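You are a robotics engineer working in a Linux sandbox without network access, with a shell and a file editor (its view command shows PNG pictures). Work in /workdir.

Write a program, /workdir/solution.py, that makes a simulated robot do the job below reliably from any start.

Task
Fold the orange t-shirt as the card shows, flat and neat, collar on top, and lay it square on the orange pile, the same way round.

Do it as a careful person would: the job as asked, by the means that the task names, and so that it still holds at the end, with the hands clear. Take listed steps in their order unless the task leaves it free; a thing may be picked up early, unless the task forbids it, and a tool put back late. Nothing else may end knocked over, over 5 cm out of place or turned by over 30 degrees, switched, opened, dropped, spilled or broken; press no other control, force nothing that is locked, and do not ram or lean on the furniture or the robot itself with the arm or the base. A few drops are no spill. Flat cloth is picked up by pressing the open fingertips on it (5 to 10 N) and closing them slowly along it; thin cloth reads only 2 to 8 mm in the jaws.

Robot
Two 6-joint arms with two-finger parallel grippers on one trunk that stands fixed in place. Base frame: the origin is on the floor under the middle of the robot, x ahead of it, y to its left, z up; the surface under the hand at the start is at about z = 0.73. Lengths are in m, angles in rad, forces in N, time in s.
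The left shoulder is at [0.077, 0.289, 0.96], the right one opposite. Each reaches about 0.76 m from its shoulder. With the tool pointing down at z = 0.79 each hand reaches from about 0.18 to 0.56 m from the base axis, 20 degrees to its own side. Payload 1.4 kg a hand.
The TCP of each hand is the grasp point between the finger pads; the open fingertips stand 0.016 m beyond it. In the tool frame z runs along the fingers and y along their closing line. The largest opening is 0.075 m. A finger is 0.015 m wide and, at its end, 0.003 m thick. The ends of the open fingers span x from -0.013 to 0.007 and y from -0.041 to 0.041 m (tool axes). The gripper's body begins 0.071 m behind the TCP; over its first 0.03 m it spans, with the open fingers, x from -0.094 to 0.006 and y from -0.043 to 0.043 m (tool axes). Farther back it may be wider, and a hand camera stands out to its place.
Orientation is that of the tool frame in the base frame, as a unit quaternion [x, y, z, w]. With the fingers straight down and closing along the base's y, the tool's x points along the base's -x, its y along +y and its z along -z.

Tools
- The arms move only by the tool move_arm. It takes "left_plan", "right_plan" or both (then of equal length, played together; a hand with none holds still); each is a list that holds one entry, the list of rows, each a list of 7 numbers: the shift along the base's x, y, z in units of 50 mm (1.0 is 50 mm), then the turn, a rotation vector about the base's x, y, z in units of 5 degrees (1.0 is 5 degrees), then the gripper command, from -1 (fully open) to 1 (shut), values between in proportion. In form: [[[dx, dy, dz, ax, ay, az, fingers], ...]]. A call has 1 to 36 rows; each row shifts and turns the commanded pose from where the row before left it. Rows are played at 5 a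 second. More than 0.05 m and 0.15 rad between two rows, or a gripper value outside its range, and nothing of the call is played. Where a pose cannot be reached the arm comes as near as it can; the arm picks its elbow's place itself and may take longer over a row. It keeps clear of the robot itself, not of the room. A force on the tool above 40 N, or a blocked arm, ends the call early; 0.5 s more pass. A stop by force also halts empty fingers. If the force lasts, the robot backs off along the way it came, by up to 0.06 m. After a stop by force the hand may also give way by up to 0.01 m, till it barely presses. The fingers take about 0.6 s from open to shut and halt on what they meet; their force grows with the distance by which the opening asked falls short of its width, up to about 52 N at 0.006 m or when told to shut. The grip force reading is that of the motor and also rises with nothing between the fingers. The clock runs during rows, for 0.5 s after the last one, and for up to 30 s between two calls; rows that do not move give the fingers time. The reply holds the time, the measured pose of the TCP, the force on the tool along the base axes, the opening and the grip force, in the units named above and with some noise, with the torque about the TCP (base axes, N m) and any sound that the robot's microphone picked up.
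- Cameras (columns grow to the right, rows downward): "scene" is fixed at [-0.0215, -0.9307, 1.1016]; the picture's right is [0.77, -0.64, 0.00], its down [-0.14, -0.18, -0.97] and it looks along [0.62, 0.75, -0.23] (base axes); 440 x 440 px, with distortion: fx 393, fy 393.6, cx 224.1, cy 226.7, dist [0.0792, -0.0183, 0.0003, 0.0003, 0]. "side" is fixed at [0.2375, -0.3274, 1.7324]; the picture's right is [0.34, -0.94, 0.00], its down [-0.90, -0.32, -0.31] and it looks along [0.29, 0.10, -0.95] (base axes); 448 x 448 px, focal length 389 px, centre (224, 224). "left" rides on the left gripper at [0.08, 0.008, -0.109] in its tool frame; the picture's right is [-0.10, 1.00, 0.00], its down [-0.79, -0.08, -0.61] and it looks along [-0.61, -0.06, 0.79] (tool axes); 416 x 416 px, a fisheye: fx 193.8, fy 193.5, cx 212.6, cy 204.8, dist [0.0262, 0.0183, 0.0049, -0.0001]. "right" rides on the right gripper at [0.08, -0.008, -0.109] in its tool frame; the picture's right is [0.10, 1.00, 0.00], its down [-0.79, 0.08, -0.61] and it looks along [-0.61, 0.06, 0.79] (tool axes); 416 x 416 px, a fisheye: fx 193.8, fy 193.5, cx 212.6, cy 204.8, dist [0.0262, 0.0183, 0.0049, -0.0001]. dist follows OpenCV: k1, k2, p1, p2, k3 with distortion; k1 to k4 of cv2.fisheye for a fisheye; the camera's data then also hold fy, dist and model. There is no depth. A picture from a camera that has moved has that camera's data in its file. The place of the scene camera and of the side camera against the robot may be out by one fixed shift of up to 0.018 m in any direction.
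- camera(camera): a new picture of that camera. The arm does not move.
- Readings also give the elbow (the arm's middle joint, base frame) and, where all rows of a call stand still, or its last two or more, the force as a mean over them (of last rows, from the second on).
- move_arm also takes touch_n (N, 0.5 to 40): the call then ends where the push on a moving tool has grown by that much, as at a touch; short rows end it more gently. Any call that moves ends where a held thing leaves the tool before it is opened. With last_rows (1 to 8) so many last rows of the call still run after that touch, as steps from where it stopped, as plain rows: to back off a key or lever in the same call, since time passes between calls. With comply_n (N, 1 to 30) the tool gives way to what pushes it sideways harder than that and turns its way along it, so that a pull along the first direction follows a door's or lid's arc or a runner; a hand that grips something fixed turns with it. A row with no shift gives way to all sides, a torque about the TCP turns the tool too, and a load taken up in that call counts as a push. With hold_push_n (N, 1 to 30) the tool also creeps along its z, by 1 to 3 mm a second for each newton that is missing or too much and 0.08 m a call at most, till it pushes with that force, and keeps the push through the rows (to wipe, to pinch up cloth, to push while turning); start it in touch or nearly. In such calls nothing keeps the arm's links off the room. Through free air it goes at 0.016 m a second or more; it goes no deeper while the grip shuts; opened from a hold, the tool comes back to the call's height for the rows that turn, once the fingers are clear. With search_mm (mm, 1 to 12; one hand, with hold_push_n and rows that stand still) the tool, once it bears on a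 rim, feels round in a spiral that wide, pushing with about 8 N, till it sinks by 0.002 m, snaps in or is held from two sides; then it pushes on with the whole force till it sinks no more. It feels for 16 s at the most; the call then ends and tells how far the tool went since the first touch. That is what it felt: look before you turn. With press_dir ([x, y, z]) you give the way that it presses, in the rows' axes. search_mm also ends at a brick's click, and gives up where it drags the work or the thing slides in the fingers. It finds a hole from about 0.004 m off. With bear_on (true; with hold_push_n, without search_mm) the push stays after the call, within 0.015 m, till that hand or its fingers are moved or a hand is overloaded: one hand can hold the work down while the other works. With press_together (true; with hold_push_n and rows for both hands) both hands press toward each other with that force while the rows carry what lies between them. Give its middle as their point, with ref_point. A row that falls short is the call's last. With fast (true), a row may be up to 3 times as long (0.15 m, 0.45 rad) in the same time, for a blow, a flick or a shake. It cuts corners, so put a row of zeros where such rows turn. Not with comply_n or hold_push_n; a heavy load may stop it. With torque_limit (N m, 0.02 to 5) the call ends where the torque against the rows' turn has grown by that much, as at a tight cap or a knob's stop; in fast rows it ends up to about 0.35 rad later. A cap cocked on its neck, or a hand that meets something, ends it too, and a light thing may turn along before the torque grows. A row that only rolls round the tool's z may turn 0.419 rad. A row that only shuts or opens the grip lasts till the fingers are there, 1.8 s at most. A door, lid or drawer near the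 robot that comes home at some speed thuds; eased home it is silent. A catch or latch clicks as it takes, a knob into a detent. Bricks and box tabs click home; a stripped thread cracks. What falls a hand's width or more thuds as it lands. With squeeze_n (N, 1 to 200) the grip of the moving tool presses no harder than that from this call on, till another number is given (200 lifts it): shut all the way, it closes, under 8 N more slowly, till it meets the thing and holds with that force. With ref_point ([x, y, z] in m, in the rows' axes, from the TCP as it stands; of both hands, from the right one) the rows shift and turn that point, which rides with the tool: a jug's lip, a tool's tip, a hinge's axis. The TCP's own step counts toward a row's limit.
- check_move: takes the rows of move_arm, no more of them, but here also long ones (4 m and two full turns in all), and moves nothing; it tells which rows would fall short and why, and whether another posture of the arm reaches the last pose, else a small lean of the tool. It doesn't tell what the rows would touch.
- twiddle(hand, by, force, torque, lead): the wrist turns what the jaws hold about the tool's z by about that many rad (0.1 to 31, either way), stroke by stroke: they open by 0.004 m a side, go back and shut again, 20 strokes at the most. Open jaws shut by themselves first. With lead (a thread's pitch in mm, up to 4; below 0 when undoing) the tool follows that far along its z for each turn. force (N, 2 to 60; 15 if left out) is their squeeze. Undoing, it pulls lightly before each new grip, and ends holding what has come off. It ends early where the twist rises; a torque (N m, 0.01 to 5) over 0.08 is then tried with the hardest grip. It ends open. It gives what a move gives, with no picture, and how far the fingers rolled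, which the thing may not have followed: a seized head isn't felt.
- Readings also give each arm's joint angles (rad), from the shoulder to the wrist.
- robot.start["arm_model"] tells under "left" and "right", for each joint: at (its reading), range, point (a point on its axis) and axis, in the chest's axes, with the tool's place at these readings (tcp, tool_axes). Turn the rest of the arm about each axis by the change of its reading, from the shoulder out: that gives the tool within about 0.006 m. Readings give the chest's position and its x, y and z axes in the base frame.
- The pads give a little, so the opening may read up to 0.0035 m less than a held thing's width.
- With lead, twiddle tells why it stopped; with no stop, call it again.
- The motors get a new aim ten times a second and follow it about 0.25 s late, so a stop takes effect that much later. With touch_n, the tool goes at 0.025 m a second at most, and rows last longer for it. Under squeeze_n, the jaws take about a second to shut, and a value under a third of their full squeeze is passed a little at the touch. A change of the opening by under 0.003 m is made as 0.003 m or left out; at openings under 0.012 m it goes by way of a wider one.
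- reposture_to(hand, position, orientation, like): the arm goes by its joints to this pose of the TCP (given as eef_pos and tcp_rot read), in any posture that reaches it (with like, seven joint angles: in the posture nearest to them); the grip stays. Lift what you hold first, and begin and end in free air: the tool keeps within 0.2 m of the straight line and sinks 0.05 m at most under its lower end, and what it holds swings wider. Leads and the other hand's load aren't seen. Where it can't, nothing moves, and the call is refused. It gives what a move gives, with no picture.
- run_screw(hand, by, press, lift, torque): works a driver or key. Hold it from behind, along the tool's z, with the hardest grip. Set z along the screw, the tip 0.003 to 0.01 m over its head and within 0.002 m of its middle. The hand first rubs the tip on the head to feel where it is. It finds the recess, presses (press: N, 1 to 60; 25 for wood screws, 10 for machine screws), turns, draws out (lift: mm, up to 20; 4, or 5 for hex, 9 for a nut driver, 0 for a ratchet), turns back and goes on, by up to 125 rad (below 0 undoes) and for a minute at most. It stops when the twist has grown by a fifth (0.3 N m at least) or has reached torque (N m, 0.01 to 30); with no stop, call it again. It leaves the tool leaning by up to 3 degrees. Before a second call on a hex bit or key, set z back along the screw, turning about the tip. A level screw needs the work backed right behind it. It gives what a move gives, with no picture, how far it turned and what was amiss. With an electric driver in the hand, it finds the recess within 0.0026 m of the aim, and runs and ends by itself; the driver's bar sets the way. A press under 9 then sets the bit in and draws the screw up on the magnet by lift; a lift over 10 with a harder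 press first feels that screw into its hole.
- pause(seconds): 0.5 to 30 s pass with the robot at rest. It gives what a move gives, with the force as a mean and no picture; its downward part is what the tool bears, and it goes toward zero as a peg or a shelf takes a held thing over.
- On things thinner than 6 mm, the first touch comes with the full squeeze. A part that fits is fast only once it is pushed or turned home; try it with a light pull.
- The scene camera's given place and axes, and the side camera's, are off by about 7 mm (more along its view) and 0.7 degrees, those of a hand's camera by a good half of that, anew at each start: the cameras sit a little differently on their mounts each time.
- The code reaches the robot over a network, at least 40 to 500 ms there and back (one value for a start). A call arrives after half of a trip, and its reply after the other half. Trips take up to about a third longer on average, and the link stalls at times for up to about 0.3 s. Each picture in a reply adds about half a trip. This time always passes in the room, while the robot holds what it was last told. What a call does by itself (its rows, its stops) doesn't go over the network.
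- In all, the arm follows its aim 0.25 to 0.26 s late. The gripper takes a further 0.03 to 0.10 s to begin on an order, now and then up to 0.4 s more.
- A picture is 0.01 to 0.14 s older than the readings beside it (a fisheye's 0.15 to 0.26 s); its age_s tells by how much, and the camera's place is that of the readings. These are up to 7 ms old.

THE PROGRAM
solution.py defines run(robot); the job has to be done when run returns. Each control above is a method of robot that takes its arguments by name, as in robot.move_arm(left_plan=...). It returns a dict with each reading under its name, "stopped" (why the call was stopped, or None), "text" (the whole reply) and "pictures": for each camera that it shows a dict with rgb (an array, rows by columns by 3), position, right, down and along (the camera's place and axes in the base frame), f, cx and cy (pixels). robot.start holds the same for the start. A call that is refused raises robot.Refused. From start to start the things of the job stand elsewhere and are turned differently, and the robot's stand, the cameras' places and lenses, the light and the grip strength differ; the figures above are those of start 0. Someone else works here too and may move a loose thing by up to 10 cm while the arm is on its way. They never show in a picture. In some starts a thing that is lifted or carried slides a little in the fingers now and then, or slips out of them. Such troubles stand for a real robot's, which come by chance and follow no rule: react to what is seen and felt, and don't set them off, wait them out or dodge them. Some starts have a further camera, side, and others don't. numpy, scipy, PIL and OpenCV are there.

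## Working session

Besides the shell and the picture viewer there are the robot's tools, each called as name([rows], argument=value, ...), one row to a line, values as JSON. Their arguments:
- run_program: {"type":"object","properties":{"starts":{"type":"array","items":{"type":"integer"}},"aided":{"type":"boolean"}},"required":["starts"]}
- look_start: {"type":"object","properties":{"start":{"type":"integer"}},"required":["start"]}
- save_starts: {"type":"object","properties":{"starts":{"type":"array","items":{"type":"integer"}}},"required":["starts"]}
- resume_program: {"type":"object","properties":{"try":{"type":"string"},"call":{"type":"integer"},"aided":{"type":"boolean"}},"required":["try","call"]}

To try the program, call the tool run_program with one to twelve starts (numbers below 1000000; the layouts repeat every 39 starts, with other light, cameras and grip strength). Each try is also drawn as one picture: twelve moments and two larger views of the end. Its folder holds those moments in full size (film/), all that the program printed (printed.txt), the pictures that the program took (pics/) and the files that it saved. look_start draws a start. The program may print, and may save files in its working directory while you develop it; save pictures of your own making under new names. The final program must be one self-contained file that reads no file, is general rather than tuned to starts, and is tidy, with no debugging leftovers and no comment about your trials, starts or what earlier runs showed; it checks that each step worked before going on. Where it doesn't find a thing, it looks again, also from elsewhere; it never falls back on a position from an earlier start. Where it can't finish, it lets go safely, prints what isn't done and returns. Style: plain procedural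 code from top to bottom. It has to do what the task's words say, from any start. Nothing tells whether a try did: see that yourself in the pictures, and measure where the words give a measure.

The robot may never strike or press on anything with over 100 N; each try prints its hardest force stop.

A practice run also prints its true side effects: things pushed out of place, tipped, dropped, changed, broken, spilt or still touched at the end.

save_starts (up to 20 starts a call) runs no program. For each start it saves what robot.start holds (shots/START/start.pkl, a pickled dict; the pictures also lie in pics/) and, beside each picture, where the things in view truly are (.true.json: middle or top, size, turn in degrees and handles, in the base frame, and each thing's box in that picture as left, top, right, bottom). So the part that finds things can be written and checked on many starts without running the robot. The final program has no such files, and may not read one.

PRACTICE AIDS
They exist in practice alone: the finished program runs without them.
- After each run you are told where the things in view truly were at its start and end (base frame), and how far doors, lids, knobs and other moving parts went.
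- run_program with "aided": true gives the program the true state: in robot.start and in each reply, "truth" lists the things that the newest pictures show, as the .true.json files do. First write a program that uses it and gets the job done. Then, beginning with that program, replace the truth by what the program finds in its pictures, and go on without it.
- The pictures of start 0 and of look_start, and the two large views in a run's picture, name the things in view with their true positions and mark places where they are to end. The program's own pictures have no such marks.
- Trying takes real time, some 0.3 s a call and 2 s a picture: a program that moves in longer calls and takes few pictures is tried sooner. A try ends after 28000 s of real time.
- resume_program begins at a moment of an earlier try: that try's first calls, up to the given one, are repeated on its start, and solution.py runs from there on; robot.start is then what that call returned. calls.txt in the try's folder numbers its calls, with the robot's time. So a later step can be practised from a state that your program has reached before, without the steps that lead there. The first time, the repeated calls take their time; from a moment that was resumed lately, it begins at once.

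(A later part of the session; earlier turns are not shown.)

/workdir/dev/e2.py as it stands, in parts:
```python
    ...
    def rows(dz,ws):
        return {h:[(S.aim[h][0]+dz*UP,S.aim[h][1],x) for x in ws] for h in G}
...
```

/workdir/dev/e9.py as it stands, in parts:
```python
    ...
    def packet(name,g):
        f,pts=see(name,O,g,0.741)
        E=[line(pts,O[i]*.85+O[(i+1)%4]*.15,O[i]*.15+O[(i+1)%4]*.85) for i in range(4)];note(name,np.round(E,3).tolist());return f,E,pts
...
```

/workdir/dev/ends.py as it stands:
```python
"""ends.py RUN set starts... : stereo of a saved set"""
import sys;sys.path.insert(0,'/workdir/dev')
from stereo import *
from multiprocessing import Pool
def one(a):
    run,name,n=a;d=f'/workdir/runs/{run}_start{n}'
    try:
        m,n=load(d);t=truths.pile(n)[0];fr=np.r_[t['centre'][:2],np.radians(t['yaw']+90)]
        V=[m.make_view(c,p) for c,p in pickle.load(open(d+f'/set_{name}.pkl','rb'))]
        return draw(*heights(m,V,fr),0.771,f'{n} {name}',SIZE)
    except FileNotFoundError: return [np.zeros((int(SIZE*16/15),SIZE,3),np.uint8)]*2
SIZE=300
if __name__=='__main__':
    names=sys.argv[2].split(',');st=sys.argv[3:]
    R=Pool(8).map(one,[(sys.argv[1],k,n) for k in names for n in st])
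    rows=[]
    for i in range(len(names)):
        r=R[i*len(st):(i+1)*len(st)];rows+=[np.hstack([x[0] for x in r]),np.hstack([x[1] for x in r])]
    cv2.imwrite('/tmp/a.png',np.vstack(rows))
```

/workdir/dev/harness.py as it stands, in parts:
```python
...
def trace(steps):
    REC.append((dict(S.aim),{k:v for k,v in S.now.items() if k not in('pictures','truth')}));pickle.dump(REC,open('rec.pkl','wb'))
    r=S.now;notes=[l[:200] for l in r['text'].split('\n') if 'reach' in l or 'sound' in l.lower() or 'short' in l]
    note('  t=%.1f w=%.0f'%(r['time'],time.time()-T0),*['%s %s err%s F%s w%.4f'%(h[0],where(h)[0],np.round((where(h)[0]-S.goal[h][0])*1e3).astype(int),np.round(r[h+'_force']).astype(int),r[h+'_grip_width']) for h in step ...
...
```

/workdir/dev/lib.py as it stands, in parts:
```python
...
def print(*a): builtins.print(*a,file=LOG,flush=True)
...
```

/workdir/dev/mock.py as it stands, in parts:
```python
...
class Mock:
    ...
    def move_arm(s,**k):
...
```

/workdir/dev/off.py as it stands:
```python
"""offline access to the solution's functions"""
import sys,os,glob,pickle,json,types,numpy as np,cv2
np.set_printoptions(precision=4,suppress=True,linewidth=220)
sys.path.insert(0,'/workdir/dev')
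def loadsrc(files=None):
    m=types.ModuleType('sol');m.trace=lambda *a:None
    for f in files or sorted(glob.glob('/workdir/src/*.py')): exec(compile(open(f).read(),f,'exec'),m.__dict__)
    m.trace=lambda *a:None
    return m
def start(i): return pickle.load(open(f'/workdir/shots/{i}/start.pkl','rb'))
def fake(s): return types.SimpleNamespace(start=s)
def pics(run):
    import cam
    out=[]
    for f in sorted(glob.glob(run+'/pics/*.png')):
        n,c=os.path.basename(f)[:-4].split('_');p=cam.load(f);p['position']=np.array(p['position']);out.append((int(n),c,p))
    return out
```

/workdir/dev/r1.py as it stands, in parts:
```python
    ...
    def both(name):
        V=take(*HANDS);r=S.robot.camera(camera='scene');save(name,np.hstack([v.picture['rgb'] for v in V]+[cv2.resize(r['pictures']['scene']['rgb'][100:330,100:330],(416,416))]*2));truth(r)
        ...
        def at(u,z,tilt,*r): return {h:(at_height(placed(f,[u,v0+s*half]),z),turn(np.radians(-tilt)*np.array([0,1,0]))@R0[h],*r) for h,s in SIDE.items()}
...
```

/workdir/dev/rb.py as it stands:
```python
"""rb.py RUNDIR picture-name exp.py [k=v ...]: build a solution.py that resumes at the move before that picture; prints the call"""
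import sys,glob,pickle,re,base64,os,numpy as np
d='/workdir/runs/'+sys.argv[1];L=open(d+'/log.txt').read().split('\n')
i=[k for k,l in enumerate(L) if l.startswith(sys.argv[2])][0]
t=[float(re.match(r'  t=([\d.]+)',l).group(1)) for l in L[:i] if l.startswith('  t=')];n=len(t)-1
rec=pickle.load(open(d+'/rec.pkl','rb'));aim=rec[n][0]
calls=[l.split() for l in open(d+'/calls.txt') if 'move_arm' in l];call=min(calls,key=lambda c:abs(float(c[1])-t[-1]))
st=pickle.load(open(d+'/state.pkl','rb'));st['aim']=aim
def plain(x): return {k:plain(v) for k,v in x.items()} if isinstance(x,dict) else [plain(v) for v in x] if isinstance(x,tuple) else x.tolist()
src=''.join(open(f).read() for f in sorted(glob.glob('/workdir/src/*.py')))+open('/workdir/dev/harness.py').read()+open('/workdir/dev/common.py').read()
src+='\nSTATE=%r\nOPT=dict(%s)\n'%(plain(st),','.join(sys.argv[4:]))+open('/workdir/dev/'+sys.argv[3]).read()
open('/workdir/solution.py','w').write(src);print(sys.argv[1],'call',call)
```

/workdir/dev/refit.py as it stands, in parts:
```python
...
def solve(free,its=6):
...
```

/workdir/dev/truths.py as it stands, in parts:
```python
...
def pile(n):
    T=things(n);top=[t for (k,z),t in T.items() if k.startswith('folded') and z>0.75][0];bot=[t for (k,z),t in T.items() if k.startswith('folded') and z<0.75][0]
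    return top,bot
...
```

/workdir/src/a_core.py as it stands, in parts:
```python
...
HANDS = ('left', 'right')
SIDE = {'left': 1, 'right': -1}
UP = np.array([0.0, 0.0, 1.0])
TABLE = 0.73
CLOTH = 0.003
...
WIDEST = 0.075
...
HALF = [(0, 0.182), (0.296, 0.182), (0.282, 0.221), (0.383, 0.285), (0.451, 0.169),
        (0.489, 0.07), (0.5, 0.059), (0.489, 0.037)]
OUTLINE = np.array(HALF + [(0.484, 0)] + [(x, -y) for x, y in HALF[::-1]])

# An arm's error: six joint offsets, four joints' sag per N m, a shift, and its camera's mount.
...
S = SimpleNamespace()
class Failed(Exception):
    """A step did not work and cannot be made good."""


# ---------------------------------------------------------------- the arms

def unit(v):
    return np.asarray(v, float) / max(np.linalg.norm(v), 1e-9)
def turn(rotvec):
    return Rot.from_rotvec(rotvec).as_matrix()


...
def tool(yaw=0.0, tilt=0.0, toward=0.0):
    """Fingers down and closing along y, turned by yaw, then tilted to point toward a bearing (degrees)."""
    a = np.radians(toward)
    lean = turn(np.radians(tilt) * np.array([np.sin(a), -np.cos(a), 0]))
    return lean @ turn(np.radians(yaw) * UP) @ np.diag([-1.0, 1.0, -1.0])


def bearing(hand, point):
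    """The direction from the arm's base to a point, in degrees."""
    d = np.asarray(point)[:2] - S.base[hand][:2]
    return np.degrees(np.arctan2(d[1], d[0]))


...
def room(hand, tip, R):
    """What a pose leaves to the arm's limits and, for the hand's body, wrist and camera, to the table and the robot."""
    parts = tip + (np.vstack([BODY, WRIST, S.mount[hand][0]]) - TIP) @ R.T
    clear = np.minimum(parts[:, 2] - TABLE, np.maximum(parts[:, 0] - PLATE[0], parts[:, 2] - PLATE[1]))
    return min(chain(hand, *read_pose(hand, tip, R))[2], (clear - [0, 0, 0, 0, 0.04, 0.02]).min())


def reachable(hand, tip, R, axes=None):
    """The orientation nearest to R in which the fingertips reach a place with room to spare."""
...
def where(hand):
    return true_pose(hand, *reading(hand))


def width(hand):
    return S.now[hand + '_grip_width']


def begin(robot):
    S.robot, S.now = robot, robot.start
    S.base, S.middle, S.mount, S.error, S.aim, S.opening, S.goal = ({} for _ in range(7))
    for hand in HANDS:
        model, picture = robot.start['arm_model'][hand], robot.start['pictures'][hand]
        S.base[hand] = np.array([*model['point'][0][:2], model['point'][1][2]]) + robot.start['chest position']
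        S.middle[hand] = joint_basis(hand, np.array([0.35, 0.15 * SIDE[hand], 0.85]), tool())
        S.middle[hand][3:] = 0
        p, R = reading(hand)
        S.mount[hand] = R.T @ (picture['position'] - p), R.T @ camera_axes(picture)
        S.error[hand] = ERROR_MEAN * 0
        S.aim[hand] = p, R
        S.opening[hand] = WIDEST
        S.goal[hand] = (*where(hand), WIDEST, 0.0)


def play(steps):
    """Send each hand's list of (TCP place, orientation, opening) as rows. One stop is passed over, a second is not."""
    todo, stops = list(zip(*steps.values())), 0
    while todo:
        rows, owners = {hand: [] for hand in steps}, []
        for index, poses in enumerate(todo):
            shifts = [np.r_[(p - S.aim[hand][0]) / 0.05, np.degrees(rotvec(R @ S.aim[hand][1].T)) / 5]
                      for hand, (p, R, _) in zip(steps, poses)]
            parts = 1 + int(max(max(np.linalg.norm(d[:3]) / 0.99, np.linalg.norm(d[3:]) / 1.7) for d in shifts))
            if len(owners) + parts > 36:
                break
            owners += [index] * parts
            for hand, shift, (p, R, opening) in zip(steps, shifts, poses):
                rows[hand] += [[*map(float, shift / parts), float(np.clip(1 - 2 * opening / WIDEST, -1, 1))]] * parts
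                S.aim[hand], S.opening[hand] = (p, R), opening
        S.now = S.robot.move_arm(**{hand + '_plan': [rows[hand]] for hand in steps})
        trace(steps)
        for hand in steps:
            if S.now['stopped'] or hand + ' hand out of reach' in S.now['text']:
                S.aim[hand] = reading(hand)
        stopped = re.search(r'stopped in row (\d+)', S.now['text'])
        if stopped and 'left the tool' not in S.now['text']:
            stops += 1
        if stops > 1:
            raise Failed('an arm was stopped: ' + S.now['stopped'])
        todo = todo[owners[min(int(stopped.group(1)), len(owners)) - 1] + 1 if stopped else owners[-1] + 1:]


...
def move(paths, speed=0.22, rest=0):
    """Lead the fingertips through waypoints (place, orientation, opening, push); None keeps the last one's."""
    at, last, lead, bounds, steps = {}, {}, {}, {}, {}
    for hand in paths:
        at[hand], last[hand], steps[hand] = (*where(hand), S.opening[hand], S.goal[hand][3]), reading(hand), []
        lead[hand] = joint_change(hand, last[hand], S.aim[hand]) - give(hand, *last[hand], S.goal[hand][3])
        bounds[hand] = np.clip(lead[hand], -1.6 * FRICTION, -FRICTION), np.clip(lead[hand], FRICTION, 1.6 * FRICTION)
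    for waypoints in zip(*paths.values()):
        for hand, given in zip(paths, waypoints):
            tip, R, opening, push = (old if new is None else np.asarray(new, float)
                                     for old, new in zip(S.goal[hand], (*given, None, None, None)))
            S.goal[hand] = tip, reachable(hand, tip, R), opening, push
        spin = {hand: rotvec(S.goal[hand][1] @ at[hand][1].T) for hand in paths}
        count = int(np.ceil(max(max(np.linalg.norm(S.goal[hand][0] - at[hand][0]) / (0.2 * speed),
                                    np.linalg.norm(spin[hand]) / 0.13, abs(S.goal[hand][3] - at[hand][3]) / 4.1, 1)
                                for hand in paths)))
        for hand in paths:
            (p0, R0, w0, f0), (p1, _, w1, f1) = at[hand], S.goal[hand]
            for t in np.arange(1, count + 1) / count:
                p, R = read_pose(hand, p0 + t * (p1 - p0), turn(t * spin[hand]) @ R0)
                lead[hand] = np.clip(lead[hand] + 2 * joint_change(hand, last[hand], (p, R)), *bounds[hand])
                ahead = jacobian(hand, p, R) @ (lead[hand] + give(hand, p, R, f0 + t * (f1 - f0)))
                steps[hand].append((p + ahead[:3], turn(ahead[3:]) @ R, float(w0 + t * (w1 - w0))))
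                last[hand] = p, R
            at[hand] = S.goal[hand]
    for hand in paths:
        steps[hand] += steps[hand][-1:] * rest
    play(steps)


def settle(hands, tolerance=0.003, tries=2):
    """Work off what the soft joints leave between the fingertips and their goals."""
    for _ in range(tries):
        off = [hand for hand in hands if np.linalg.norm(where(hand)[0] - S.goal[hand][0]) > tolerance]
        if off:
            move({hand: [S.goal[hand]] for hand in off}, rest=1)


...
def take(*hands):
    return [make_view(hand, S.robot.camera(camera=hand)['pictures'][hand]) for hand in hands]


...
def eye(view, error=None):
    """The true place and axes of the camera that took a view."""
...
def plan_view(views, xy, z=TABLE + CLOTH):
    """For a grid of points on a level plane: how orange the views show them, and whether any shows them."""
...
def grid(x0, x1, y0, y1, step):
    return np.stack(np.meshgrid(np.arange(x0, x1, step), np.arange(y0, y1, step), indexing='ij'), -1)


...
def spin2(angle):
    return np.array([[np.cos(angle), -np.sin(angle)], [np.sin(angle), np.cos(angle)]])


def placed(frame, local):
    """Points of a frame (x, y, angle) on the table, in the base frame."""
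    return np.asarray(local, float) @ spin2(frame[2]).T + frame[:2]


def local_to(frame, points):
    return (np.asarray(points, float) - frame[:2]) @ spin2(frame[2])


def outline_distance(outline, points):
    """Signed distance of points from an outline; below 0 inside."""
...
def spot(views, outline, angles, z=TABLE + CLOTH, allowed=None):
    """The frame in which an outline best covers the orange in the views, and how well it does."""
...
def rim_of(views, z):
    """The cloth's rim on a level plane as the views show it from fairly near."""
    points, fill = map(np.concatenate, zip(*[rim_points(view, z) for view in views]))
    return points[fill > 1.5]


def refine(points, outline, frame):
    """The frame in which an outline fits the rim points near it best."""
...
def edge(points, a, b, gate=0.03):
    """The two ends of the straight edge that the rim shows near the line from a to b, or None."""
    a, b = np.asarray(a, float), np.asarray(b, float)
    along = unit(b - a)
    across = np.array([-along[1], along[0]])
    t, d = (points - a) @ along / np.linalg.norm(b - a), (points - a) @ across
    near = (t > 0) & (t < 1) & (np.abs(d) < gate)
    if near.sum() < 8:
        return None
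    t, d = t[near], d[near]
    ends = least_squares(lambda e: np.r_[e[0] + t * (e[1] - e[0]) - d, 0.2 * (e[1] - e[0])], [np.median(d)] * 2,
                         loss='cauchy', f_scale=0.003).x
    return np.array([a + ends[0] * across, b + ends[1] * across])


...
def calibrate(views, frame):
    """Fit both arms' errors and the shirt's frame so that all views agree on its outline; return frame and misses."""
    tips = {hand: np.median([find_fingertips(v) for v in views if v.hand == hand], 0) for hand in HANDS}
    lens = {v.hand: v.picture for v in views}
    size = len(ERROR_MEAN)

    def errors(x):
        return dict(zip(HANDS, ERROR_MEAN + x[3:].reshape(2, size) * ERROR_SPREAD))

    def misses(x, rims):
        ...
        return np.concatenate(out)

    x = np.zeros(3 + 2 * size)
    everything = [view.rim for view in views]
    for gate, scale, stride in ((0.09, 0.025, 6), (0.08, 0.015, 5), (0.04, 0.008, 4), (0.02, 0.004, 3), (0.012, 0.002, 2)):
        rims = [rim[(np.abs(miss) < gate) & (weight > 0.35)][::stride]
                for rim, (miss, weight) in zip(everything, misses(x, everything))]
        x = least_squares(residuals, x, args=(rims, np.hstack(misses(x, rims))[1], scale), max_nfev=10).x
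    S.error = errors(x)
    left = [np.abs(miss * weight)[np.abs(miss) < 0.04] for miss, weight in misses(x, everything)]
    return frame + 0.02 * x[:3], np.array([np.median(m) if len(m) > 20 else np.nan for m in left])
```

```bash
cd /workdir
grep -h "^SEE" runs/014_start*/log.txt runs/013_start*/log.txt | awk '{print $2, $NF}' | sort | awk '{a[$1]=a[$1]" "$2} END{for(k in a) print k,a[k]}'; grep -h "^SEE turned" runs/014_start*/log.txt | cut -c11-; grep -h "^survey" runs/014_start{0,1,3,8}/log.txt | cut -c1-160; grep -h "^pile0" runs/014_start*/log.txt | awk '{printf "%.2f ", $NF}'; grep -B1 -A1 "left the tool" runs/014_start19/log.txt | cut -c1-260; cat dev/gap.py
```

```text
strip  0.82 0.83 0.84 0.87 0.88 0.88 0.88 0.88 0.89 0.89 0.89 0.90 0.90 0.90 0.91 0.91 0.91 0.91 0.91 0.91 0.92 0.92 0.92 0.93
round  0.83 0.83 0.87 0.87 0.88 0.88 0.89 0.89 0.89 0.89 0.89 0.90 0.90 0.90 0.90 0.91 0.91 0.91 0.91 0.91 0.91 0.92 0.92 0.93
sides  0.87 0.88 0.89 0.89 0.89 0.90 0.90 0.90 0.90 0.90 0.91 0.91 0.91 0.91 0.91 0.91 0.91 0.92 0.93 0.93 0.93 0.94 0.95 0.95
turned  0.76 0.79 0.80 0.81 0.81 0.83 0.83 0.84 0.84 0.84 0.84 0.84 0.84 0.84 0.84 0.84 0.85 0.85 0.85 0.85 0.85 0.86 0.86 0.86
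packet  0.85 0.87 0.87 0.89 0.89 0.89 0.89 0.90 0.90 0.90 0.90 0.90 0.90 0.90 0.90 0.90 0.90 0.91 0.91 0.91 0.92 0.93 0.93 0.93
flipped  0.84 0.87 0.88 0.89 0.90 0.90 0.90 0.90 0.91 0.91 0.91 0.91 0.91 0.92 0.92 0.92 0.92 0.93 0.93 0.93 0.93 0.93 0.94 0.95
 guess [ 0.4925  0.2882 -1.6408] found [ 0.4824  0.2872 -1.5916] cover 0.84
 guess [ 0.4925  0.2986 -1.6408] found [ 0.4841  0.302  -1.596 ] cover 0.84
 guess [ 0.4925  0.2452 -1.6408] found [ 0.4824  0.2423 -1.5963] cover 0.83
 guess [ 0.4925  0.4294 -1.6408] found [ 0.4749  0.4311 -1.577 ] cover 0.85
 guess [ 0.4925  0.3429 -1.6408] found [ 0.4829  0.3433 -1.6032] cover 0.85
 guess [ 0.4925  0.3432 -1.6408] found [ 0.4811  0.3468 -1.5817] cover 0.84
 guess [ 0.4925  0.3431 -1.6408] found [ 0.4791  0.3456 -1.5832] cover 0.84
 guess [ 0.4925  0.2879 -1.6408] found [ 0.4632  0.2912 -1.559 ] cover 0.81
 guess [ 0.4925  0.3426 -1.6408] found [ 0.4847  0.3431 -1.5967] cover 0.85
 guess [ 0.4925  0.4294 -1.6408] found [ 0.4806  0.4292 -1.5753] cover 0.86
 guess [ 0.4925  0.3919 -1.6408] found [ 0.4796  0.3924 -1.5866] cover 0.80
 guess [ 0.4925  0.3456 -1.6408] found [ 0.4793  0.344  -1.5856] cover 0.84
survey [ 0.2241 -0.0562  0.0016] 0.6064725 [1.1 0.7 0.7 0.6 0.6 0.4 0.5 0.3 0.8 0.6 0.5 0.7 0.3 0.6 0.4 0.3] [-0.0012 -0.0568  0.0691  0.0275 -0.0228  0.0393  0
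survey [ 0.1721 -0.0458 -0.0065] 0.70848525 [0.4 0.6 0.5 0.4 0.4 0.4 0.6 0.6 0.4 0.6 0.5 0.8 0.5 0.5 0.7 0.5] [-0.0042 -0.0341  0.0554 -0.0016  0.0014 -0.0229  
survey [0.223  0.1051 0.0059] 0.61442196 [0.3 1.3 0.3 0.6 0.4 1.1 0.2 1.1 0.4 1.2 0.5 0.8 0.3 0.3 0.3 0.3] [ 0.0106 -0.0247  0.0252 -0.0571 -0.0017  0.0057  0.0
survey [ 0.2236  0.0475 -0.0023] 0.692642 [0.5 0.7 0.9 0.7 0.7 0.8 0.5 0.4 0.4 0.5 0.8 0.5 0.6 0.6 0.6 0.4] [-0.0015 -0.0365  0.0353  0.0193  0.0298 -0.0162  0.
0.62 0.60 0.62 0.64 0.61 0.60 0.59 0.64 0.58 0.62 0.61 0.65 DOWN [('left', [-0.0, -1.0, 1.0]), ('right', [3.0, 3.0, 1.0])]
  t=132.4 w=711 l [0.2632 0.0556 0.7379] err[ 5 -6  2] F[0 0 3] w0.0111 r [ 0.257  -0.0812  0.7382] err[8 6 2] F[-1 -1  2] w0.0080 stopped in row 4 (right hand): the held thing left the tool; the commanded pose is now the measured one
  t=133.8 w=727 l [0.2633 0.056  0.7367] err[ 6 -6  1] F[-1  2 11] w0.0040 r [ 0.2573 -0.0826  0.7374] err[8 5 1] F[-1  0  8] w0.0044 
import sys;sys.path.insert(0,'/workdir/dev')
from off import *
from scipy.spatial.transform import Rotation as Rot
def cloud(m,h,p,R):
    P=m.chain(h,p,R)[0];out=[]
    segs=[(P[1],P[2],0.04,'upper'),(P[2],P[3],0.04,'fore'),(P[3],P[4],0.04,'link'),(P[4],p+R@[-0.044,0,-0.09],0.04,'body'),(p+R@[-0.075,0,-0.085],p+R@[-0.015,0,-0.085],0.035,'rail'),(p+R@[-0.02,0,-0.06],p+R@[0,0,0.005],0.012,'finger'),(p+R@[0,0,-0.11],p+R@[0.08,0,-0.115],0.02,'cam')]
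    pts=np.vstack([np.linspace(a,b,8) for a,b,_,_ in segs]);return pts,np.repeat([s[2] for s in segs],8),np.repeat([s[3] for s in segs],8)
def gap(m,poses):
    (a,ra,na),(b,rb,nb)=[cloud(m,h,*poses[h]) for h in m.HANDS]
    d=np.linalg.norm(a[:,None]-b[None],axis=-1)-ra[:,None]-rb[None];i,j=np.unravel_index(d.argmin(),d.shape);return d[i,j],na[i],nb[j]
if __name__=='__main__':
    m=loadsrc()
    for d in sorted(glob.glob('/workdir/runs/%s_start*'%sys.argv[1])):
        n=int(d.split('start')[1]);m.begin(fake(start(n%39)));R=pickle.load(open(d+'/rec.pkl','rb'));ok=[];bad=[]
        for aim,r in R:
            g=gap(m,{h:(np.array(r[h+'_eef_pos']),Rot.from_quat(r[h+'_tcp_rot']).as_matrix()) for h in m.HANDS})
            (bad if 'meet' in r['text'] else ok).append((round(g[0],3),g[1],g[2],round(r['time'])))
        print(n,'ok',[' '.join(map(str,x)) for x in sorted(ok)[:3]],'| meet',[' '.join(map(str,x)) for x in bad[:4]])
```

```bash
cd /workdir; cp -r src src_014; python3 - <<'E'
s=open('src/a_core.py').read()
s=s.replace('''    """A step did not work and cannot be made good."""
''','''    """A step did not work and cannot be made good."""


class Again(Exception):
    """A step has to begin anew, with a fresh look."""
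''')
s=s.replace("def play(steps):","def play(steps, fast=False):")
s=s.replace("""            parts = 1 + int(max(max(np.linalg.norm(d[:3]) / 0.99, np.linalg.norm(d[3:]) / 1.7) for d in shifts))
""","""            size = max(max(np.linalg.norm(d[:3]) / 0.99, np.linalg.norm(d[3:]) / 1.7) for d in shifts)
            parts = 1 + int(size / (3 if fast else 1))
""")
s=s.replace("S.now = S.robot.move_arm(**{hand + '_plan': [rows[hand]] for hand in steps})\n        trace(steps)\n","S.now = S.robot.move_arm(fast=fast, **{hand + '_plan': [rows[hand]] for hand in steps})\n")
s=s.replace("""        count = int(np.ceil(max(max(np.linalg.norm(S.goal[hand][0] - at[hand][0]) / (0.2 * speed),
                                    np.linalg.norm(spin[hand]) / 0.13, abs(S.goal[hand][3] - at[hand][3]) / 4.1, 1)
                                for hand in paths)))
""","""        count = int(np.ceil(max(max(np.linalg.norm(S.goal[hand][0] - at[hand][0]) / (0.2 * speed),
                                    np.linalg.norm(spin[hand]) / max(0.13, 0.4 * speed),
                                    abs(S.goal[hand][3] - at[hand][3]) / 4.1, 1) for hand in paths)))
""")
s=s.replace("    play(steps)\n","    play(steps, speed > 0.25)\n")
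s=s.replace('''near the line from a to b, or None."""''','''near the line from a to b."""''').replace("""    if near.sum() < 8:
        return None
""","""    if near.sum() < 8:
        return np.array([a, b])
""")
open('src/a_core.py','w').write(s)
E
cat > src/b_hands.py <<'E'


# ---------------------------------------------------------------- looking

def at_height(xy, z):
    return np.array([xy[0], xy[1], z])


def point(frame, u, v, z):
    return at_height(placed(frame, [u, v]), z)


def direction(frame, u, v):
    return at_height(spin2(frame[2]) @ [u, v], 0)


def frame_at(centre, angle, local_centre):
    return np.r_[np.asarray(centre) - spin2(angle) @ local_centre, angle]


def crossing(one, other):
    """Where two lines, each given by two points, cross."""
    (a, b), (c, d) = np.asarray(one, float), np.asarray(other, float)
    return a + np.linalg.solve(np.array([b - a, c - d]).T, c - a)[0] * (b - a)


def beside(line, u):
    """How far across its frame a line lies at u."""
    return crossing(line, [(u, 0), (u, 1)])[1]


def facing(hand, lean=0.0, yaw=0.0):
    """Closing along x with the camera outboard, leaning toward the other hand, then turned by yaw (degrees)."""
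    return tool(yaw - 90 * SIDE[hand], lean, yaw - 90 * SIDE[hand])


def tilted(R, degrees, onward):
    """R, tilted so that the fingers point that much further onward."""
    return turn(np.radians(degrees) * np.cross(onward, UP)) @ R


def raised(hand, z=0.82):
    """A waypoint straight above the fingertips."""
    return at_height(where(hand)[0], max(where(hand)[0][2], z)), None, None, 0


def survey():
    """Look at the flat shirt from many postures and learn the arms' errors from it; return its frame and the views."""
    for x, z in ((0.36, 0.99), (0.44, 1.05), (0.32, 1.08)):
        move({hand: [((x, 0.17 * s, z), tool(0, 10), WIDEST)] for hand, s in SIDE.items()}, rest=3)
        views = take(*HANDS)
        frame, cover = spot(views, OUTLINE, np.radians(np.arange(-180, 180, 6)))
        if cover < 0.35:
            continue
        middle = np.clip(placed(frame, MIDDLE)[1], -0.1, 0.1)
        for x, y, z, yaw, tilt, toward in POSTURES:
            move({hand: [((x, middle + s * y, z), tool(s * yaw, tilt, s * toward))] for hand, s in SIDE.items()},
                 rest=3)
            views += take(*HANDS)
        frame, errors, misses = calibrate(views, frame)
        if np.sum(~(misses < 0.003)) < 2:
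            S.error = errors
            return frame, views
    raise Failed('no flat shirt was found')


def look(centre):
    """Pictures of both hands from above a place on the table."""
    x = np.clip(centre[0], 0.3, 0.5)
    move({hand: [raised(hand), ((x, centre[1] + 0.19 * s, 0.97), facing(hand, 15), WIDEST)]
          for hand, s in SIDE.items()}, speed=0.24, rest=3)
    return take(*HANDS)


def near(centre, radius):
    return lambda xy: np.linalg.norm(xy - centre, axis=-1) < radius


def find(outline, guess, z):
    """Look for the shirt, of this outline, around a guess; return its frame and its rim in that frame."""
    centre, views = placed(guess, (outline.min(0) + outline.max(0)) / 2), []
    for aside in ((0, 0), (-0.08, 0.06), (0.04, -0.08)):
        views += look(centre + aside)
        frame, cover = spot(views, outline, guess[2] + np.radians(np.arange(-40, 41, 4)), z, near(centre, 0.15))
        if cover > 0.65:
            rim = rim_of(views, z)
            frame = refine(rim, outline, frame)
            rim = local_to(frame, rim)
            S.expected = outline, frame, z
            return frame, rim[np.abs(outline_distance(outline, rim)) < 0.06]
    raise Failed('the shirt does not lie in the shape that it should have')


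def look_right(places):
    """Pictures of the right hand, pointing down, from above these (place, yaw)."""
    views = []
    for xy, yaw in places:
        move({'right': [raised('right', 0.9), (at_height(xy, 0.985), tool(yaw), WIDEST)]}, rest=3)
        views += take('right')
    return views


def find_pile(views, shirt, radius):
    """The frame of the pile, which lies beyond a radius from the shirt; more pictures are taken where need be."""
    def apart(xy):
        return ~near(shirt, radius)(xy)

    for more in ([], [((0.36, -0.3), 0), ((0.4, -0.45), 0)], [((0.5, -0.35), -60), ((0.3, -0.5), -90)]):
        views = views + look_right(more)
        frame, cover = spot(views, PILE, np.radians(np.arange(-44, 45, 4)), PILE_RIM, apart)
        if cover > 0.45:
            return refine(rim_of(views, PILE_RIM), PILE, frame)
    raise Failed('the pile was not found')


def agreement(views, outline, frame, z):
    """The share of the table beside an outline's edges, close to the hands, that the views show as it should be."""
    xy = grid(0.1, 0.9, -0.7, 0.7, 0.007)
    cloth, seen = plan_view(views, xy, z)
    use = seen & np.any([near(view.p[:2], 0.13)(xy) for view in views], 0)
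    d = outline_distance(outline, local_to(frame, xy[use]))
    right = ((cloth[use] > 0.5) == (d < 0))[(np.abs(d) > 0.015) & (np.abs(d) < 0.06)]
    return right.mean() if len(right) > 50 else 1.0


# ---------------------------------------------------------------- handling cloth

def paths(*poses):
    """Each hand's waypoints out of a sequence of poses of both."""
    return {hand: [pose[hand] for pose in poses] for hand in poses[0]}


def touch_down(grips, opening, push):
    """Set the fingertips down at their (place, orientation) and press, unless the shirt has moved since the look."""
    move({hand: [(tip + 0.08 * UP, R, opening, 0)] for hand, (tip, R) in grips.items()}, rest=2)
    if S.expected and agreement(take(*grips), *S.expected) < 0.85:
        raise Again('the shirt was not where it had been seen')
    S.expected = None
    move({hand: [(tip + z * UP,) for z in (0.035, 0.018, 0.013)] for hand, (tip, R) in grips.items()}, rest=1)
    settle(grips, 0.004, 1)
    if any(np.linalg.norm(where(hand)[0] - tip - 0.013 * UP) > 0.02 for hand, (tip, R) in grips.items()):
        raise Again('a hand did not get to the cloth')
    move({hand: [(tip + 0.006 * UP,), (tip,), (None, None, None, push)] for hand, (tip, R) in grips.items()}, rest=1)


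def holding(least=HELD):
    return all(width(hand) > least for hand in HANDS)


def check_hold():
    if not holding():
        raise Failed('the shirt slipped out of the fingers')


def pinch(grips, opening, push=7, least=HELD, drift=None):
    """Press the open fingertips on the cloth, close them slowly along it while the hands drift, and lift a little."""
    touch_down(grips, opening, push)
    shares = (0.2, 0.4, 0.6, 0.8, 1, 1, 1)
    if drift is None:
        play({hand: [(S.aim[hand][0] - 0.0004 * (k % 2) * UP, S.aim[hand][1], (1 - t) * opening)
                     for k, t in enumerate(shares, 1)] for hand in grips})
    else:
        move({hand: [(tip + min(1, t + 0.15) * drift - 0.0004 * (k % 2) * UP, R, (1 - t) * opening)
                     for k, t in enumerate((0.02, 0.15, 0.3, 0.45, 0.6, 0.75, 0.9, 1, 1, 1))]
              for hand, (tip, R) in grips.items()})
    tips = {hand: where(hand)[0] for hand in grips}
    move({hand: [(tip, None, 0, 2), (tip + 0.002 * UP, None, 0, 0), (tip + 0.006 * UP,), (tip + 0.018 * UP,)]
          for hand, tip in tips.items()}, rest=1)
    if not holding(least):
        move({hand: [(tip + 0.006 * UP,), (None, None, opening / 2), (None, None, opening), (tip + 0.04 * UP,)]
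              for hand, tip in tips.items()}, speed=0.1)
        raise Again('the fingers did not get hold of the cloth')


def grip_span():
    """The place midway between the hands, and half their distance."""
    left, right = where('left')[0][:2], where('right')[0][:2]
    return (left + right) / 2, np.linalg.norm(left - right) / 2


def let_go(onward, opening, sweep):
    """Open with the trailing finger at rest, let it sweep the pinched edge onward, and lift the fingers clear."""
    ways = {}
    for hand in HANDS:
        tip, R = S.goal[hand][:2]
        aside = R[:, 1] * np.sign(R[:, 1] @ onward) * opening / 2
        for angle in np.radians(np.arange(0, 80, 5)):
            end = tip + aside + (turn(SIDE[hand] * angle * UP) * (sweep + opening / 2) - np.eye(3) * opening / 2) @ onward
            if room(hand, end, reachable(hand, end, R)) > 0.002:
                break
        ways[hand] = [(tip + t * aside, R, t * opening, 0) for t in (0.35, 0.7, 1)]
        ways[hand] += [(end + z * UP,) for z in (0, 0.01, 0.06)]
    move(ways, speed=0.09)


def slide(frame, middle, stops, spots, z, lean=0.0):
    """Slide the cloth under shut fingertips at its spots (place, orientation), its middle going through stops."""
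    def pose(hand, at):
        place, R = spots[hand]
        return point(at, *place, z), tilted(turn((at[2] - frame[2]) * UP) @ R, lean, [0, -SIDE[hand], 0])

    touch_down({hand: pose(hand, frame) for hand in spots}, 0, 4)
    last, frames = np.r_[placed(frame, middle), frame[2]], []
    for stop in np.array(stops):
        count = int(np.ceil(abs(stop[2] - last[2]) / 0.125 + 0.001))
        frames += [frame_at((x, y), angle, middle) for x, y, angle in np.linspace(last, stop, count + 1)[1:]]
        last = stop
    move({hand: [pose(hand, at) for at in frames] for hand in spots}, speed=0.18, rest=1)
    tips = {hand: at_height(where(hand)[0], z) for hand in spots}
    move({hand: [(tip + 0.005 * UP, None, None, 0), (tip + 0.04 * UP,), (tip + [0, 0.05 * SIDE[hand], 0.07],)]
          for hand, tip in tips.items()})
    return frames[-1]
E
cat > src/c_job.py <<'E'


# ---------------------------------------------------------------- the steps
# Each takes the shirt's frame, its rim in that frame and the number of tries so far, and returns where it should lie.

def turn_sideways(frame, rim, tries):
    """Slide the flat shirt a quarter turn, so that its hem lies at the left hand and its collar at the right."""
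    y = placed(frame, MIDDLE)[1]
    stops = [(0.47, y + 0.085, -0.47), (0.475, y + 0.09, -1.1), (0.475, min(y + 0.095, 0.18), -1.64)]
    spots = {'left': ((0.11, 0.14), tool(0)), 'right': ((0.39, -0.15), tool(90))}
    return slide(frame, MIDDLE, stops, spots, TABLE + CLOTH)


def turn_face_down(frame, rim, tries):
    """Lift the shirt by the line of its first side fold and lay it away from the robot: face down, that side in."""
    v = -HALF_WIDTH - 0.008
    ends = {'left': crossing(edge(rim, (0, -0.16), (0, 0), 0.02), [(0, v), (1, v)])[0] + 0.012,
            'right': crossing(edge(rim, (0.486, -0.078), (0.451, -0.169), 0.02), [(0, v), (1, v)])[0] - 0.014}
    pinch({hand: (point(frame, ends[hand] + 0.004 * tries * s, v, TABLE + CLOTH), facing(hand))
           for hand, s in SIDE.items()}, 0.04 + 0.004 * tries)
    (x, y), half = grip_span()

    def carry(*ways):
        return paths(*[{hand: ((x, y + aside + s * (half + 0.003), z), tool(-90 * s, tilt), 0, 0)
                        for hand, s in SIDE.items()} for x, z, tilt, aside in ways])

    d = -0.04 * (FLIP == 0)
    move(carry((x, 0.79, 0, 0), (x, 0.93, 8, d / 2), (0.3, 1.05, 25, d), (0.255, 1.085, 30, d),
               *[(0.247 + 0.002 * k, 1.1 + 0.008 * k, 32, d) for k in range(6)]), speed=0.18, rest=5)
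    check_hold()
    if FLIP == 0:
        move(carry((0.27, 1.125, 32, d), (0.34, 1.075, 25, 0.55 * d), (0.385, 1.035, 22, 0), (0.51, 0.93, 15, 0),
                   (0.63, 0.81, 27, 0), (0.67, 0.757, 35, 0), (0.675, 0.75, 36, 0)), speed=0.2)
    else:
        first = [[(0.305, 1.112, 30), (0.375, 1.067, 26), (0.45, 1.005, 22), (0.51, 0.945, 19), (0.555, 0.895, 19)],
                 [(0.33, 1.105, 30), (0.43, 1.05, 26), (0.51, 0.98, 22), (0.555, 0.92, 20)]][FLIP - 1]
        move(carry(*[(*way, 0) for way in first + [(0.593, 0.86, 23), (0.623, 0.82, 27), (0.647, 0.787, 31),
                                                   (0.666, 0.761, 35), (0.675, 0.75, 36)]]), speed=0.7)
    move({hand: [(S.goal[hand][0] + z * UP, None, 0.03, 0) for z in (0.0005, 0.001, 0.0015, 0.002, 0.07)]
          for hand in HANDS}, speed=0.18)
    return frame_at((0.69 - HALF_WIDTH, y - 0.013), -np.pi / 2, MIDDLE)


def fold_second_side(frame, rim, tries):
    """Take the near side by its hem corner and its sleeve's tip, and fold it in to leave the card's width."""
    far = edge(rim, (0.04, HALF_WIDTH), (0.42, HALF_WIDTH))
    corner = crossing(edge(rim, (0.02, -0.182), (0.26, -0.182), 0.04), edge(rim, (0, -0.16), (0, 0.08)))
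    neck = edge(rim, (NECK, -0.03), (NECK, 0.03), 0.025)[:, 0].mean()
    cuff = rim[near((0.37, -0.27), 0.07)(rim)]
    if len(cuff) < 3:
        raise Again('the sleeve was not found')
    out = cuff @ [0.236, -0.972]
    tip = cuff[out > out.max() - 0.003].mean(0)
    opening, onward = 0.034 + 0.004 * tries, direction(frame, 0, 1)
    places = {'left': corner + [0.013, 0], 'right': tip + [-0.005, 0.002]}
    hold = {hand: facing(hand, 0, np.degrees(frame[2]) + 90) for hand in HANDS}
    pinch({hand: (point(frame, u, v + opening / 2 + 0.003 * tries, TABLE + CLOTH), hold[hand])
           for hand, (u, v) in places.items()}, opening)
    ways = {}
    curl = np.clip([neck - 0.101, -0.279] - tip, [-0.015, -0.008], [0.015, 0.008])
    for hand, spread, tilt, top in (('left', 0, 25, 0.747), ('right', curl, 37, 0.753)):
        held = local_to(frame, where(hand)[0][:2])
        u, v = held + spread
        fold = beside(far, held[0]) - 2 * HALF_WIDTH - 0.002
        radius = fold - v - opening / 2
        arc = ((-0.6, -0.004, 0.42, 0.742, 0), (0, 0.004, 0.92, 0.74, 0.2), (0.55, -0.002, 0.5, 0.75, 0.6),
               (1, -0.014, 0, top + 0.006, 1), (1, -0.012, 0, top, 1))
        ways[hand] = [(point(frame, held[0], held[1] + 0.004, 0.754), None, 0, 0)]
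        ways[hand] += [(point(frame, u, fold + a * radius + b, z + k * radius), tilted(hold[hand], t * tilt, onward))
                       for a, b, k, z, t in arc]
    move(ways, speed=0.14, rest=1)
    check_hold()
    let_go(onward, 0.05, 0.045)
    return frame


def strip_sides(rim):
    """The two long edges of the shirt with its sides in, which have to be about the card's width apart."""
    left, right = (edge(rim, (0.02, s * HALF_WIDTH), (0.44, s * HALF_WIDTH)) for s in (1, -1))
    if abs((left - right)[:, 1].mean() - 2 * HALF_WIDTH) > 0.035:
        raise Failed('the sides are not folded in to the right width')
    return left, right


def turn_collar_away(frame, rim, tries):
    """Slide the shirt a quarter turn back, so that its hem lies near the robot."""
    strip_sides(rim)
    y = placed(frame, MIDDLE)[1]
    lane = np.clip(y - 0.105, -0.02, 0.06)
    stops = [(0.49, (y + lane) / 2 + 0.01, -np.pi / 4), (0.485, lane, 0.05)]
    spots = {'left': ((0.07, 0), tool(-90)), 'right': ((0.42, -0.06), tool(0))}
    return slide(frame, MIDDLE, stops, spots, TABLE + 2 * CLOTH, 20)


def far_hold(tip):
    """The most upright orientation in which the left hand reaches a place over the pile with the packet."""
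    options = sorted(((lean, more) for lean in range(42, 81, 3) for more in (10, 20, 30)), key=lambda o: o[0] + o[1] / 2)
    return max((facing('left', lean, np.degrees(S.pile[2]) + more) for lean, more in options),
               key=lambda R: min(room('left', tip, R), 0.02))


def left_reaches(u, v, z, spare=0.003):
    tip = point(S.pile, u, v, z)
    return room('left', tip, far_hold(tip)) > spare


def left_grip():
    """How far from the packet's middle line the left hand has to hold it to reach the pile's far end."""
    return next((v for v in np.arange(0.076, 0.088, 0.002) if left_reaches(LAY_END, v, LAY_HEIGHT, 0.006)), 0.088)


def fold_hem_up(frame, rim, tries):
    """Take the hem by its corners and lay it, in a taut arc, on the shoulders."""
    left, right = strip_sides(rim)
    hem = edge(rim, (0, -0.08), (0, 0.08))
    corners = {'left': crossing(left, hem), 'right': crossing(right, hem)}
    fold = edge(rim, (NECK, -0.03), (NECK, 0.03), 0.02)[:, 0].mean() - LENGTH
    opening, onward = HEM_OPEN + 0.005 * tries, direction(frame, 1, 0)
    hold = {hand: facing(hand, 33, np.degrees(frame[2])) for hand in HANDS}
    pinch({hand: (point(frame, *corners[hand] + [opening / 2 - 0.002 + 0.003 * tries, -0.012 * s], TABLE + 2 * CLOTH),
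                  hold[hand]) for hand, s in SIDE.items()}, opening, 6)
    held = {hand: local_to(frame, where(hand)[0][:2]) for hand in HANDS}
    half = min((corners['left'][1] - corners['right'][1]) / 2 - 0.007, grip_span()[1] + 0.008)
    start, middle = (held['left'][1] + held['right'][1]) / 2, (left[1, 1] + right[1, 1]) / 2
    end = start + middle - (corners['left'][1] + corners['right'][1]) / 2 - (left_grip() - 0.076) / 2
    arc = ((-0.93, -0.015, 0.12, 0.745, 0), (-0.5, -0.005, 0.55, 0.74, 0), (-0.05, 0, 1, 0.731, 3),
           (0.1, 0, 1, 0.731, 6), (0.55, 0, 0.55, 0.745, 22), (1, -0.01, 0, 0.768, 45))
    ways = {}
    for hand, s in SIDE.items():
        radius = fold - 0.007 - held[hand][0] - opening / 2
        ways[hand] = [(point(frame, fold + a * radius + b, np.interp(a, [-1, 1], [start, end]) + s * half,
                             z + k * radius), tilted(hold[hand], tilt, onward), 0, 0) for a, b, k, z, tilt in arc]
    move(ways, speed=0.17, rest=1)
    check_hold()
    let_go(onward, 0.04, 0.027)
    return np.r_[placed(frame, [fold + PACKET[1, 0], middle]), frame[2]]


def turn_round(frame, rim, tries):
    """Slide the packet beside the pile and half a turn round, so that its open end lies near the robot."""
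    lane = max(S.pile[1] + 0.3, -0.06)
    strokes = ([(0.44, (frame[1] + lane) / 2, frame[2] - 0.15), (0.41, lane, frame[2] - np.radians(87))],
               [(0.395, lane, np.radians(-174))])
    for stops in strokes:
        spots = {hand: (spin2(np.radians(43) - frame[2]) @ [0, 0.0935 * s] - [0.01, 0], facing(hand, 29, 28))
                 for hand, s in SIDE.items()}
        frame = slide(frame, (-0.01, 0), stops, spots, 0.74)
    return frame + [0, 0, np.pi]


def packet_hold(hand, heading, lean=40):
    """The left hand leans in, for reach. The right one stands more upright, with its camera inboard."""
    return facing(hand, lean, heading) if hand == 'left' else tool(heading - 90, 16, heading + 90)


def take_packet(frame, rim, tries):
    """Pinch hem and shoulders together; return how far left of the packet's middle line the hands' middle is."""
    heading, inward = np.degrees(frame[2]), direction(frame, 1, 0)
    middle = np.mean([beside(edge(rim, (-0.085, s * HALF_WIDTH), (0.085, s * HALF_WIDTH)), -0.05) for s in (1, -1)])
    across = {'left': middle + left_grip() - 0.004 * tries, 'right': middle - 0.072 + 0.004 * tries}
    shoulders = rim[(rim[:, 0] < -0.08) & (np.abs(rim[:, 1:] - list(across.values())).min(1) < 0.008), 0]
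    if len(shoulders) < 4:
        raise Again("the packet's open end was not found")
    u = np.median(shoulders) + PLEAT - OPEN_END / 2
    move({'right': [(point(frame, u, across['right'], 0.93), packet_hold('right', heading))]})
    pinch({hand: (point(frame, u, across[hand], 0.737), tilted(packet_hold(hand, heading), 6, inward))
           for hand in HANDS}, OPEN_END, 7, HELD if tries else BOTH_HALVES, None if DRIFT == 0 else DRIFT * OPEN_END / 2 * inward)
    return local_to(frame, grip_span()[0])[1] - middle


def turn_over_onto_pile(frame, rim, tries):
    """Lift the packet by its open end till it hangs, and lay it on the pile from the near edge on, collar up."""
    move({'left': [((0.36, 0.25, 0.95), facing('left', 25, np.degrees(frame[2])))]})
    S.pile = find_pile(look_right([(S.pile[:2] + [0.06, 0], 0), (S.pile[:2] + [0, -0.06], -90)]), frame[:2], 0.17)
    aside = take_packet(frame, rim, tries)
    centre, half = grip_span()
    half, hang = half + 0.002, PILE_TOP + LENGTH - PLEAT + 0.014
    heading, onward = np.degrees(S.pile[2]), direction(S.pile, 1, 0)
    start = np.r_[centre, frame[2]]
    midway = (start + np.r_[placed(S.pile, [LAY_START, 0]), S.pile[2]]) / 2

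    def carried(at, u, z, lean=40):
        return {hand: (point(at, u, s * half, z), packet_hold(hand, np.degrees(at[2]), lean), 0, 0)
                for hand, s in SIDE.items()}

    def on_way(s, t):
        """Where over the pile a hand is after a share of the way along it."""
        rise = np.interp(t, [0, 0.27, 0.66, 0.88, 1], [1, 0.82, 0.46, 0.2, 0])
        return np.array([LAY_START + t * (LAY_END - LAY_START + s * SKEW / 2), aside + s * half + t * shift,
                         LAY_HEIGHT + rise * (hang - LAY_HEIGHT + s * SKEW / 2)])

    shift = next((d for d in np.arange(0, 0.01, 0.002)
                  if left_reaches(LAY_END + SKEW / 2, aside + half + d, LAY_HEIGHT)), 0.01)
    last = next((t for t in np.arange(1, 0.6, -0.03) if left_reaches(*on_way(1, t))), 0.6)
    stretched = far_hold(point(S.pile, *on_way(1, last)))

    def laid(t, higher=0.0, further=0.0):
        left = stretched if t > 0.5 else facing('left', 60, min(heading, 4 - 0.3 * heading + 60 * t))
        right = tilted(packet_hold('right', heading), np.interp(t, [0.66, 1], [0, 8]), onward)
        return {'left': (point(S.pile, *on_way(1, min(t, last)) + [0, further, higher]), left, 0, 0),
                'right': (point(S.pile, *on_way(-1, t) + [0, further, higher]), right, 0, 0)}

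    move(paths(carried(start, 0.01, 0.8), carried(start, 0.04, 0.88), carried(start, 0.09, 0.95),
               carried(start, 0.09, hang + 0.035, 45), carried(midway, 0.03, hang + 0.035, 50),
               laid(0, 0.035, 0.03), laid(0, 0.032, 0.008), laid(0, 0.03)), speed=0.13, rest=6)
    settle(HANDS, 0.004, 1)
    check_hold()
    move(paths(*[laid(t) for t in (0, 0.27, 0.66, 0.88, 1)]), speed=0.12, rest=2)
    let_go(onward, 0.05, 0.112 - LAY_END)
    move({'left': [(where('left')[0] + [0, 0.1, 0.06], facing('left', 55)), ((0.36, 0.2, 0.97), facing('left', 25))]})
    return S.pile


def stroke_collar():
    """Stroke the top toward the collar with the right hand's open fingers, so that the pinched end lies flat."""
    heading, ways = np.degrees(S.pile[2]), [raised('right', 0.86)]
    for v in (-0.048, 0.048):
        ways += [(point(S.pile, u, v, PILE_TOP + z), tool(heading, 20, heading), 0.048, 0)
                 for u, z in ((-0.01, 0.07), (0, 0.032), (0.05, 0.025), (0.13, 0.022), (0.135, 0.07))]
    move({'right': ways}, speed=0.12)


def pat_flat(u):
    """Pat a row across the packet with the right hand's open fingers."""
    ways = [raised('right', 0.86)]
    for v in (0.08, 0.04, 0, -0.04, -0.08):
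        ways += [(point(S.pile, u, v, PILE_TOP + z), tool(np.degrees(S.pile[2]) - 90), 0.045, push)
                 for z, push in ((0.06, 0), (0.02, 0), (0.007, 0), (0.0065, PAT), (0.006, PAT), (0.02, 0), (0.06, 0))]
    move({'right': ways}, speed=0.15)


def overhang():
    """How far the cloth is seen to stand out beyond the pile's outline."""
    rim = local_to(S.pile, rim_of(look_right([(S.pile[:2] + [0.07, 0], 0)]), PILE_TOP + 0.01))
    out = outline_distance(PILE, rim)
    return np.percentile(np.r_[0, out[out < 0.12]], 97)


def do(step, outline, guess, z):
    """Find the shirt in the shape that the last step should have left, and do the next, up to three times."""
    for tries in range(3):
        guess, rim = find(outline, guess, z)
        try:
            return step(guess, rim, tries)
        except Again as trouble:
            reason = str(trouble)
    raise Failed(reason)


def give_up():
    """Lower what the hands hold, open them and lift them clear."""
    for hand in HANDS:
        S.goal[hand] = (*where(hand), S.opening[hand], 0.0)
    try:
        if any(S.opening[hand] == 0 and width(hand) > HELD for hand in HANDS):
            move({hand: [(np.minimum(np.maximum(where(hand)[0], [0.3, -1, 0]), [1, 1, 0.83]),)] for hand in HANDS}, 0.12)
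        move({hand: [(None, None, WIDEST), (None,), (None,), raised(hand, 0.92)] for hand in HANDS}, 0.12)
    except (Failed, S.robot.Refused) as trouble:
        print('The hands could not be lifted clear:', trouble)


def run(robot):
    begin(robot)
    steps = (('turning the shirt sideways', turn_sideways, OUTLINE, 0.003),
             ('turning it face down', turn_face_down, OUTLINE, 0.003),
             ('folding its sides in', fold_second_side, ONE_SIDE_IN, 0.003),
             ('turning its hem toward the robot', turn_collar_away, STRIP, 0.007),
             ('folding its hem up', fold_hem_up, STRIP, 0.007),
             ('turning the packet round', turn_round, PACKET, 0.011),
             ('turning it over onto the pile', turn_over_onto_pile, PACKET, 0.011))
    todo = [name for name, *_ in steps] + ['smoothing it']
    try:
        frame, views = survey()
        S.pile = find_pile(views, placed(frame, MIDDLE), 0.27)
        for _, step, outline, height in steps:
            frame = do(step, outline, frame, TABLE + height)
            todo.pop(0)
        stroke_collar()
        pat_flat(-0.077)
        pat_flat(-0.01)
        if overhang() > 0.025:
            print('Not done: the shirt is on the pile, but not square with it.')
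    except (Failed, robot.Refused) as trouble:
        give_up()
        print('Stopped, because %s. Not done: %s.' % (trouble, ', '.join(todo)))
E
python3 - <<'E'
s=open('/workdir/src/a_core.py').read()
s=s.replace("""OUTLINE = np.array(HALF + [(0.484, 0)] + [(x, -y) for x, y in HALF[::-1]])
""","""NECK, MIDDLE = 0.484, (0.25, 0)
OUTLINE = np.array(HALF + [(NECK, 0)] + [(x, -y) for x, y in HALF[::-1]])

# The outlines on the way to the card's size (LENGTH is from the fold to the neck), and the pile's.
HALF_WIDTH, LENGTH = 0.1015, 0.241
ONE_SIDE_IN = np.vstack([[(0, HALF_WIDTH + 0.002), (0.474, HALF_WIDTH + 0.002)], OUTLINE[5:]])
STRIP = np.vstack([[(0, HALF_WIDTH), (0.474, HALF_WIDTH)], OUTLINE[5:12], [(0.474, -HALF_WIDTH), (0, -HALF_WIDTH)]])
SQUARE = np.array([(-1, 1), (1, 1), (1, -1), (-1, -1)])
PACKET, PILE = SQUARE * [0.123, 0.1035], SQUARE * [0.1145, 0.102]
PILE_RIM, PILE_TOP = TABLE + 0.03, TABLE + 0.041

# What the jaws read at the least on cloth, and on both halves of the packet.
HELD, BOTH_HALVES = 0.0012, 0.0035

# The turn-over: the jaws' opening and the cloth that they gather, where along the pile the hands begin and end,
# their height at the end, and how much further the left hand goes than the right.
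OPEN_END, PLEAT = 0.06, 0.052
LAY_START, LAY_END, LAY_HEIGHT, SKEW = -0.13, 0.07, PILE_TOP + 0.023, 0.014
FLIP, HEM_OPEN, DRIFT, PAT = 0, 0.031, 0, 2

# The postures from which the flat shirt is seen: place of the left hand, yaw, tilt and the tilt's bearing.
POSTURES = ((0.31, 0.12, 0.84, 0, 0, 0), (0.43, 0.16, 0.86, 45, 12, -20), (0.56, 0.17, 1.05, 0, 50, -10),
            (0.58, 0.13, 0.86, -15, 35, -15), (0.46, 0.24, 0.88, -45, 0, 0), (0.31, 0.17, 0.87, -95, 0, 0),
            (0.42, 0.19, 0.97, -90, 15, -90))
""")
s=s.replace("""    S.error = errors(x)
    left =""","""    left =""").replace("return frame + 0.02 * x[:3], np.array([np.median(m)","return frame + 0.02 * x[:3], errors(x), np.array([np.median(m)").replace("so that all views agree on its outline; return frame and misses.","so that the views agree; return these and each view's miss.")
s=s.replace("    S.robot, S.now = robot, robot.start\n","    S.robot, S.now, S.expected = robot, robot.start, None\n")
open('/workdir/src/a_core.py','w').write(s)
E
grep -n "S.error" src/*.py
```

```text
src/a_core.py:138:    e = error_basis(hand, p, R) @ S.error[hand][:13]
src/a_core.py:147:        e = error_basis(hand, p, Q) @ S.error[hand][:13]
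src/a_core.py:184:    S.base, S.middle, S.mount, S.error, S.aim, S.opening, S.goal = ({} for _ in range(7))
src/a_core.py:192:        S.error[hand] = ERROR_MEAN * 0
src/a_core.py:346:    error = S.error[view.hand] if error is None else error
src/b_hands.py:62:            S.error = errors
```

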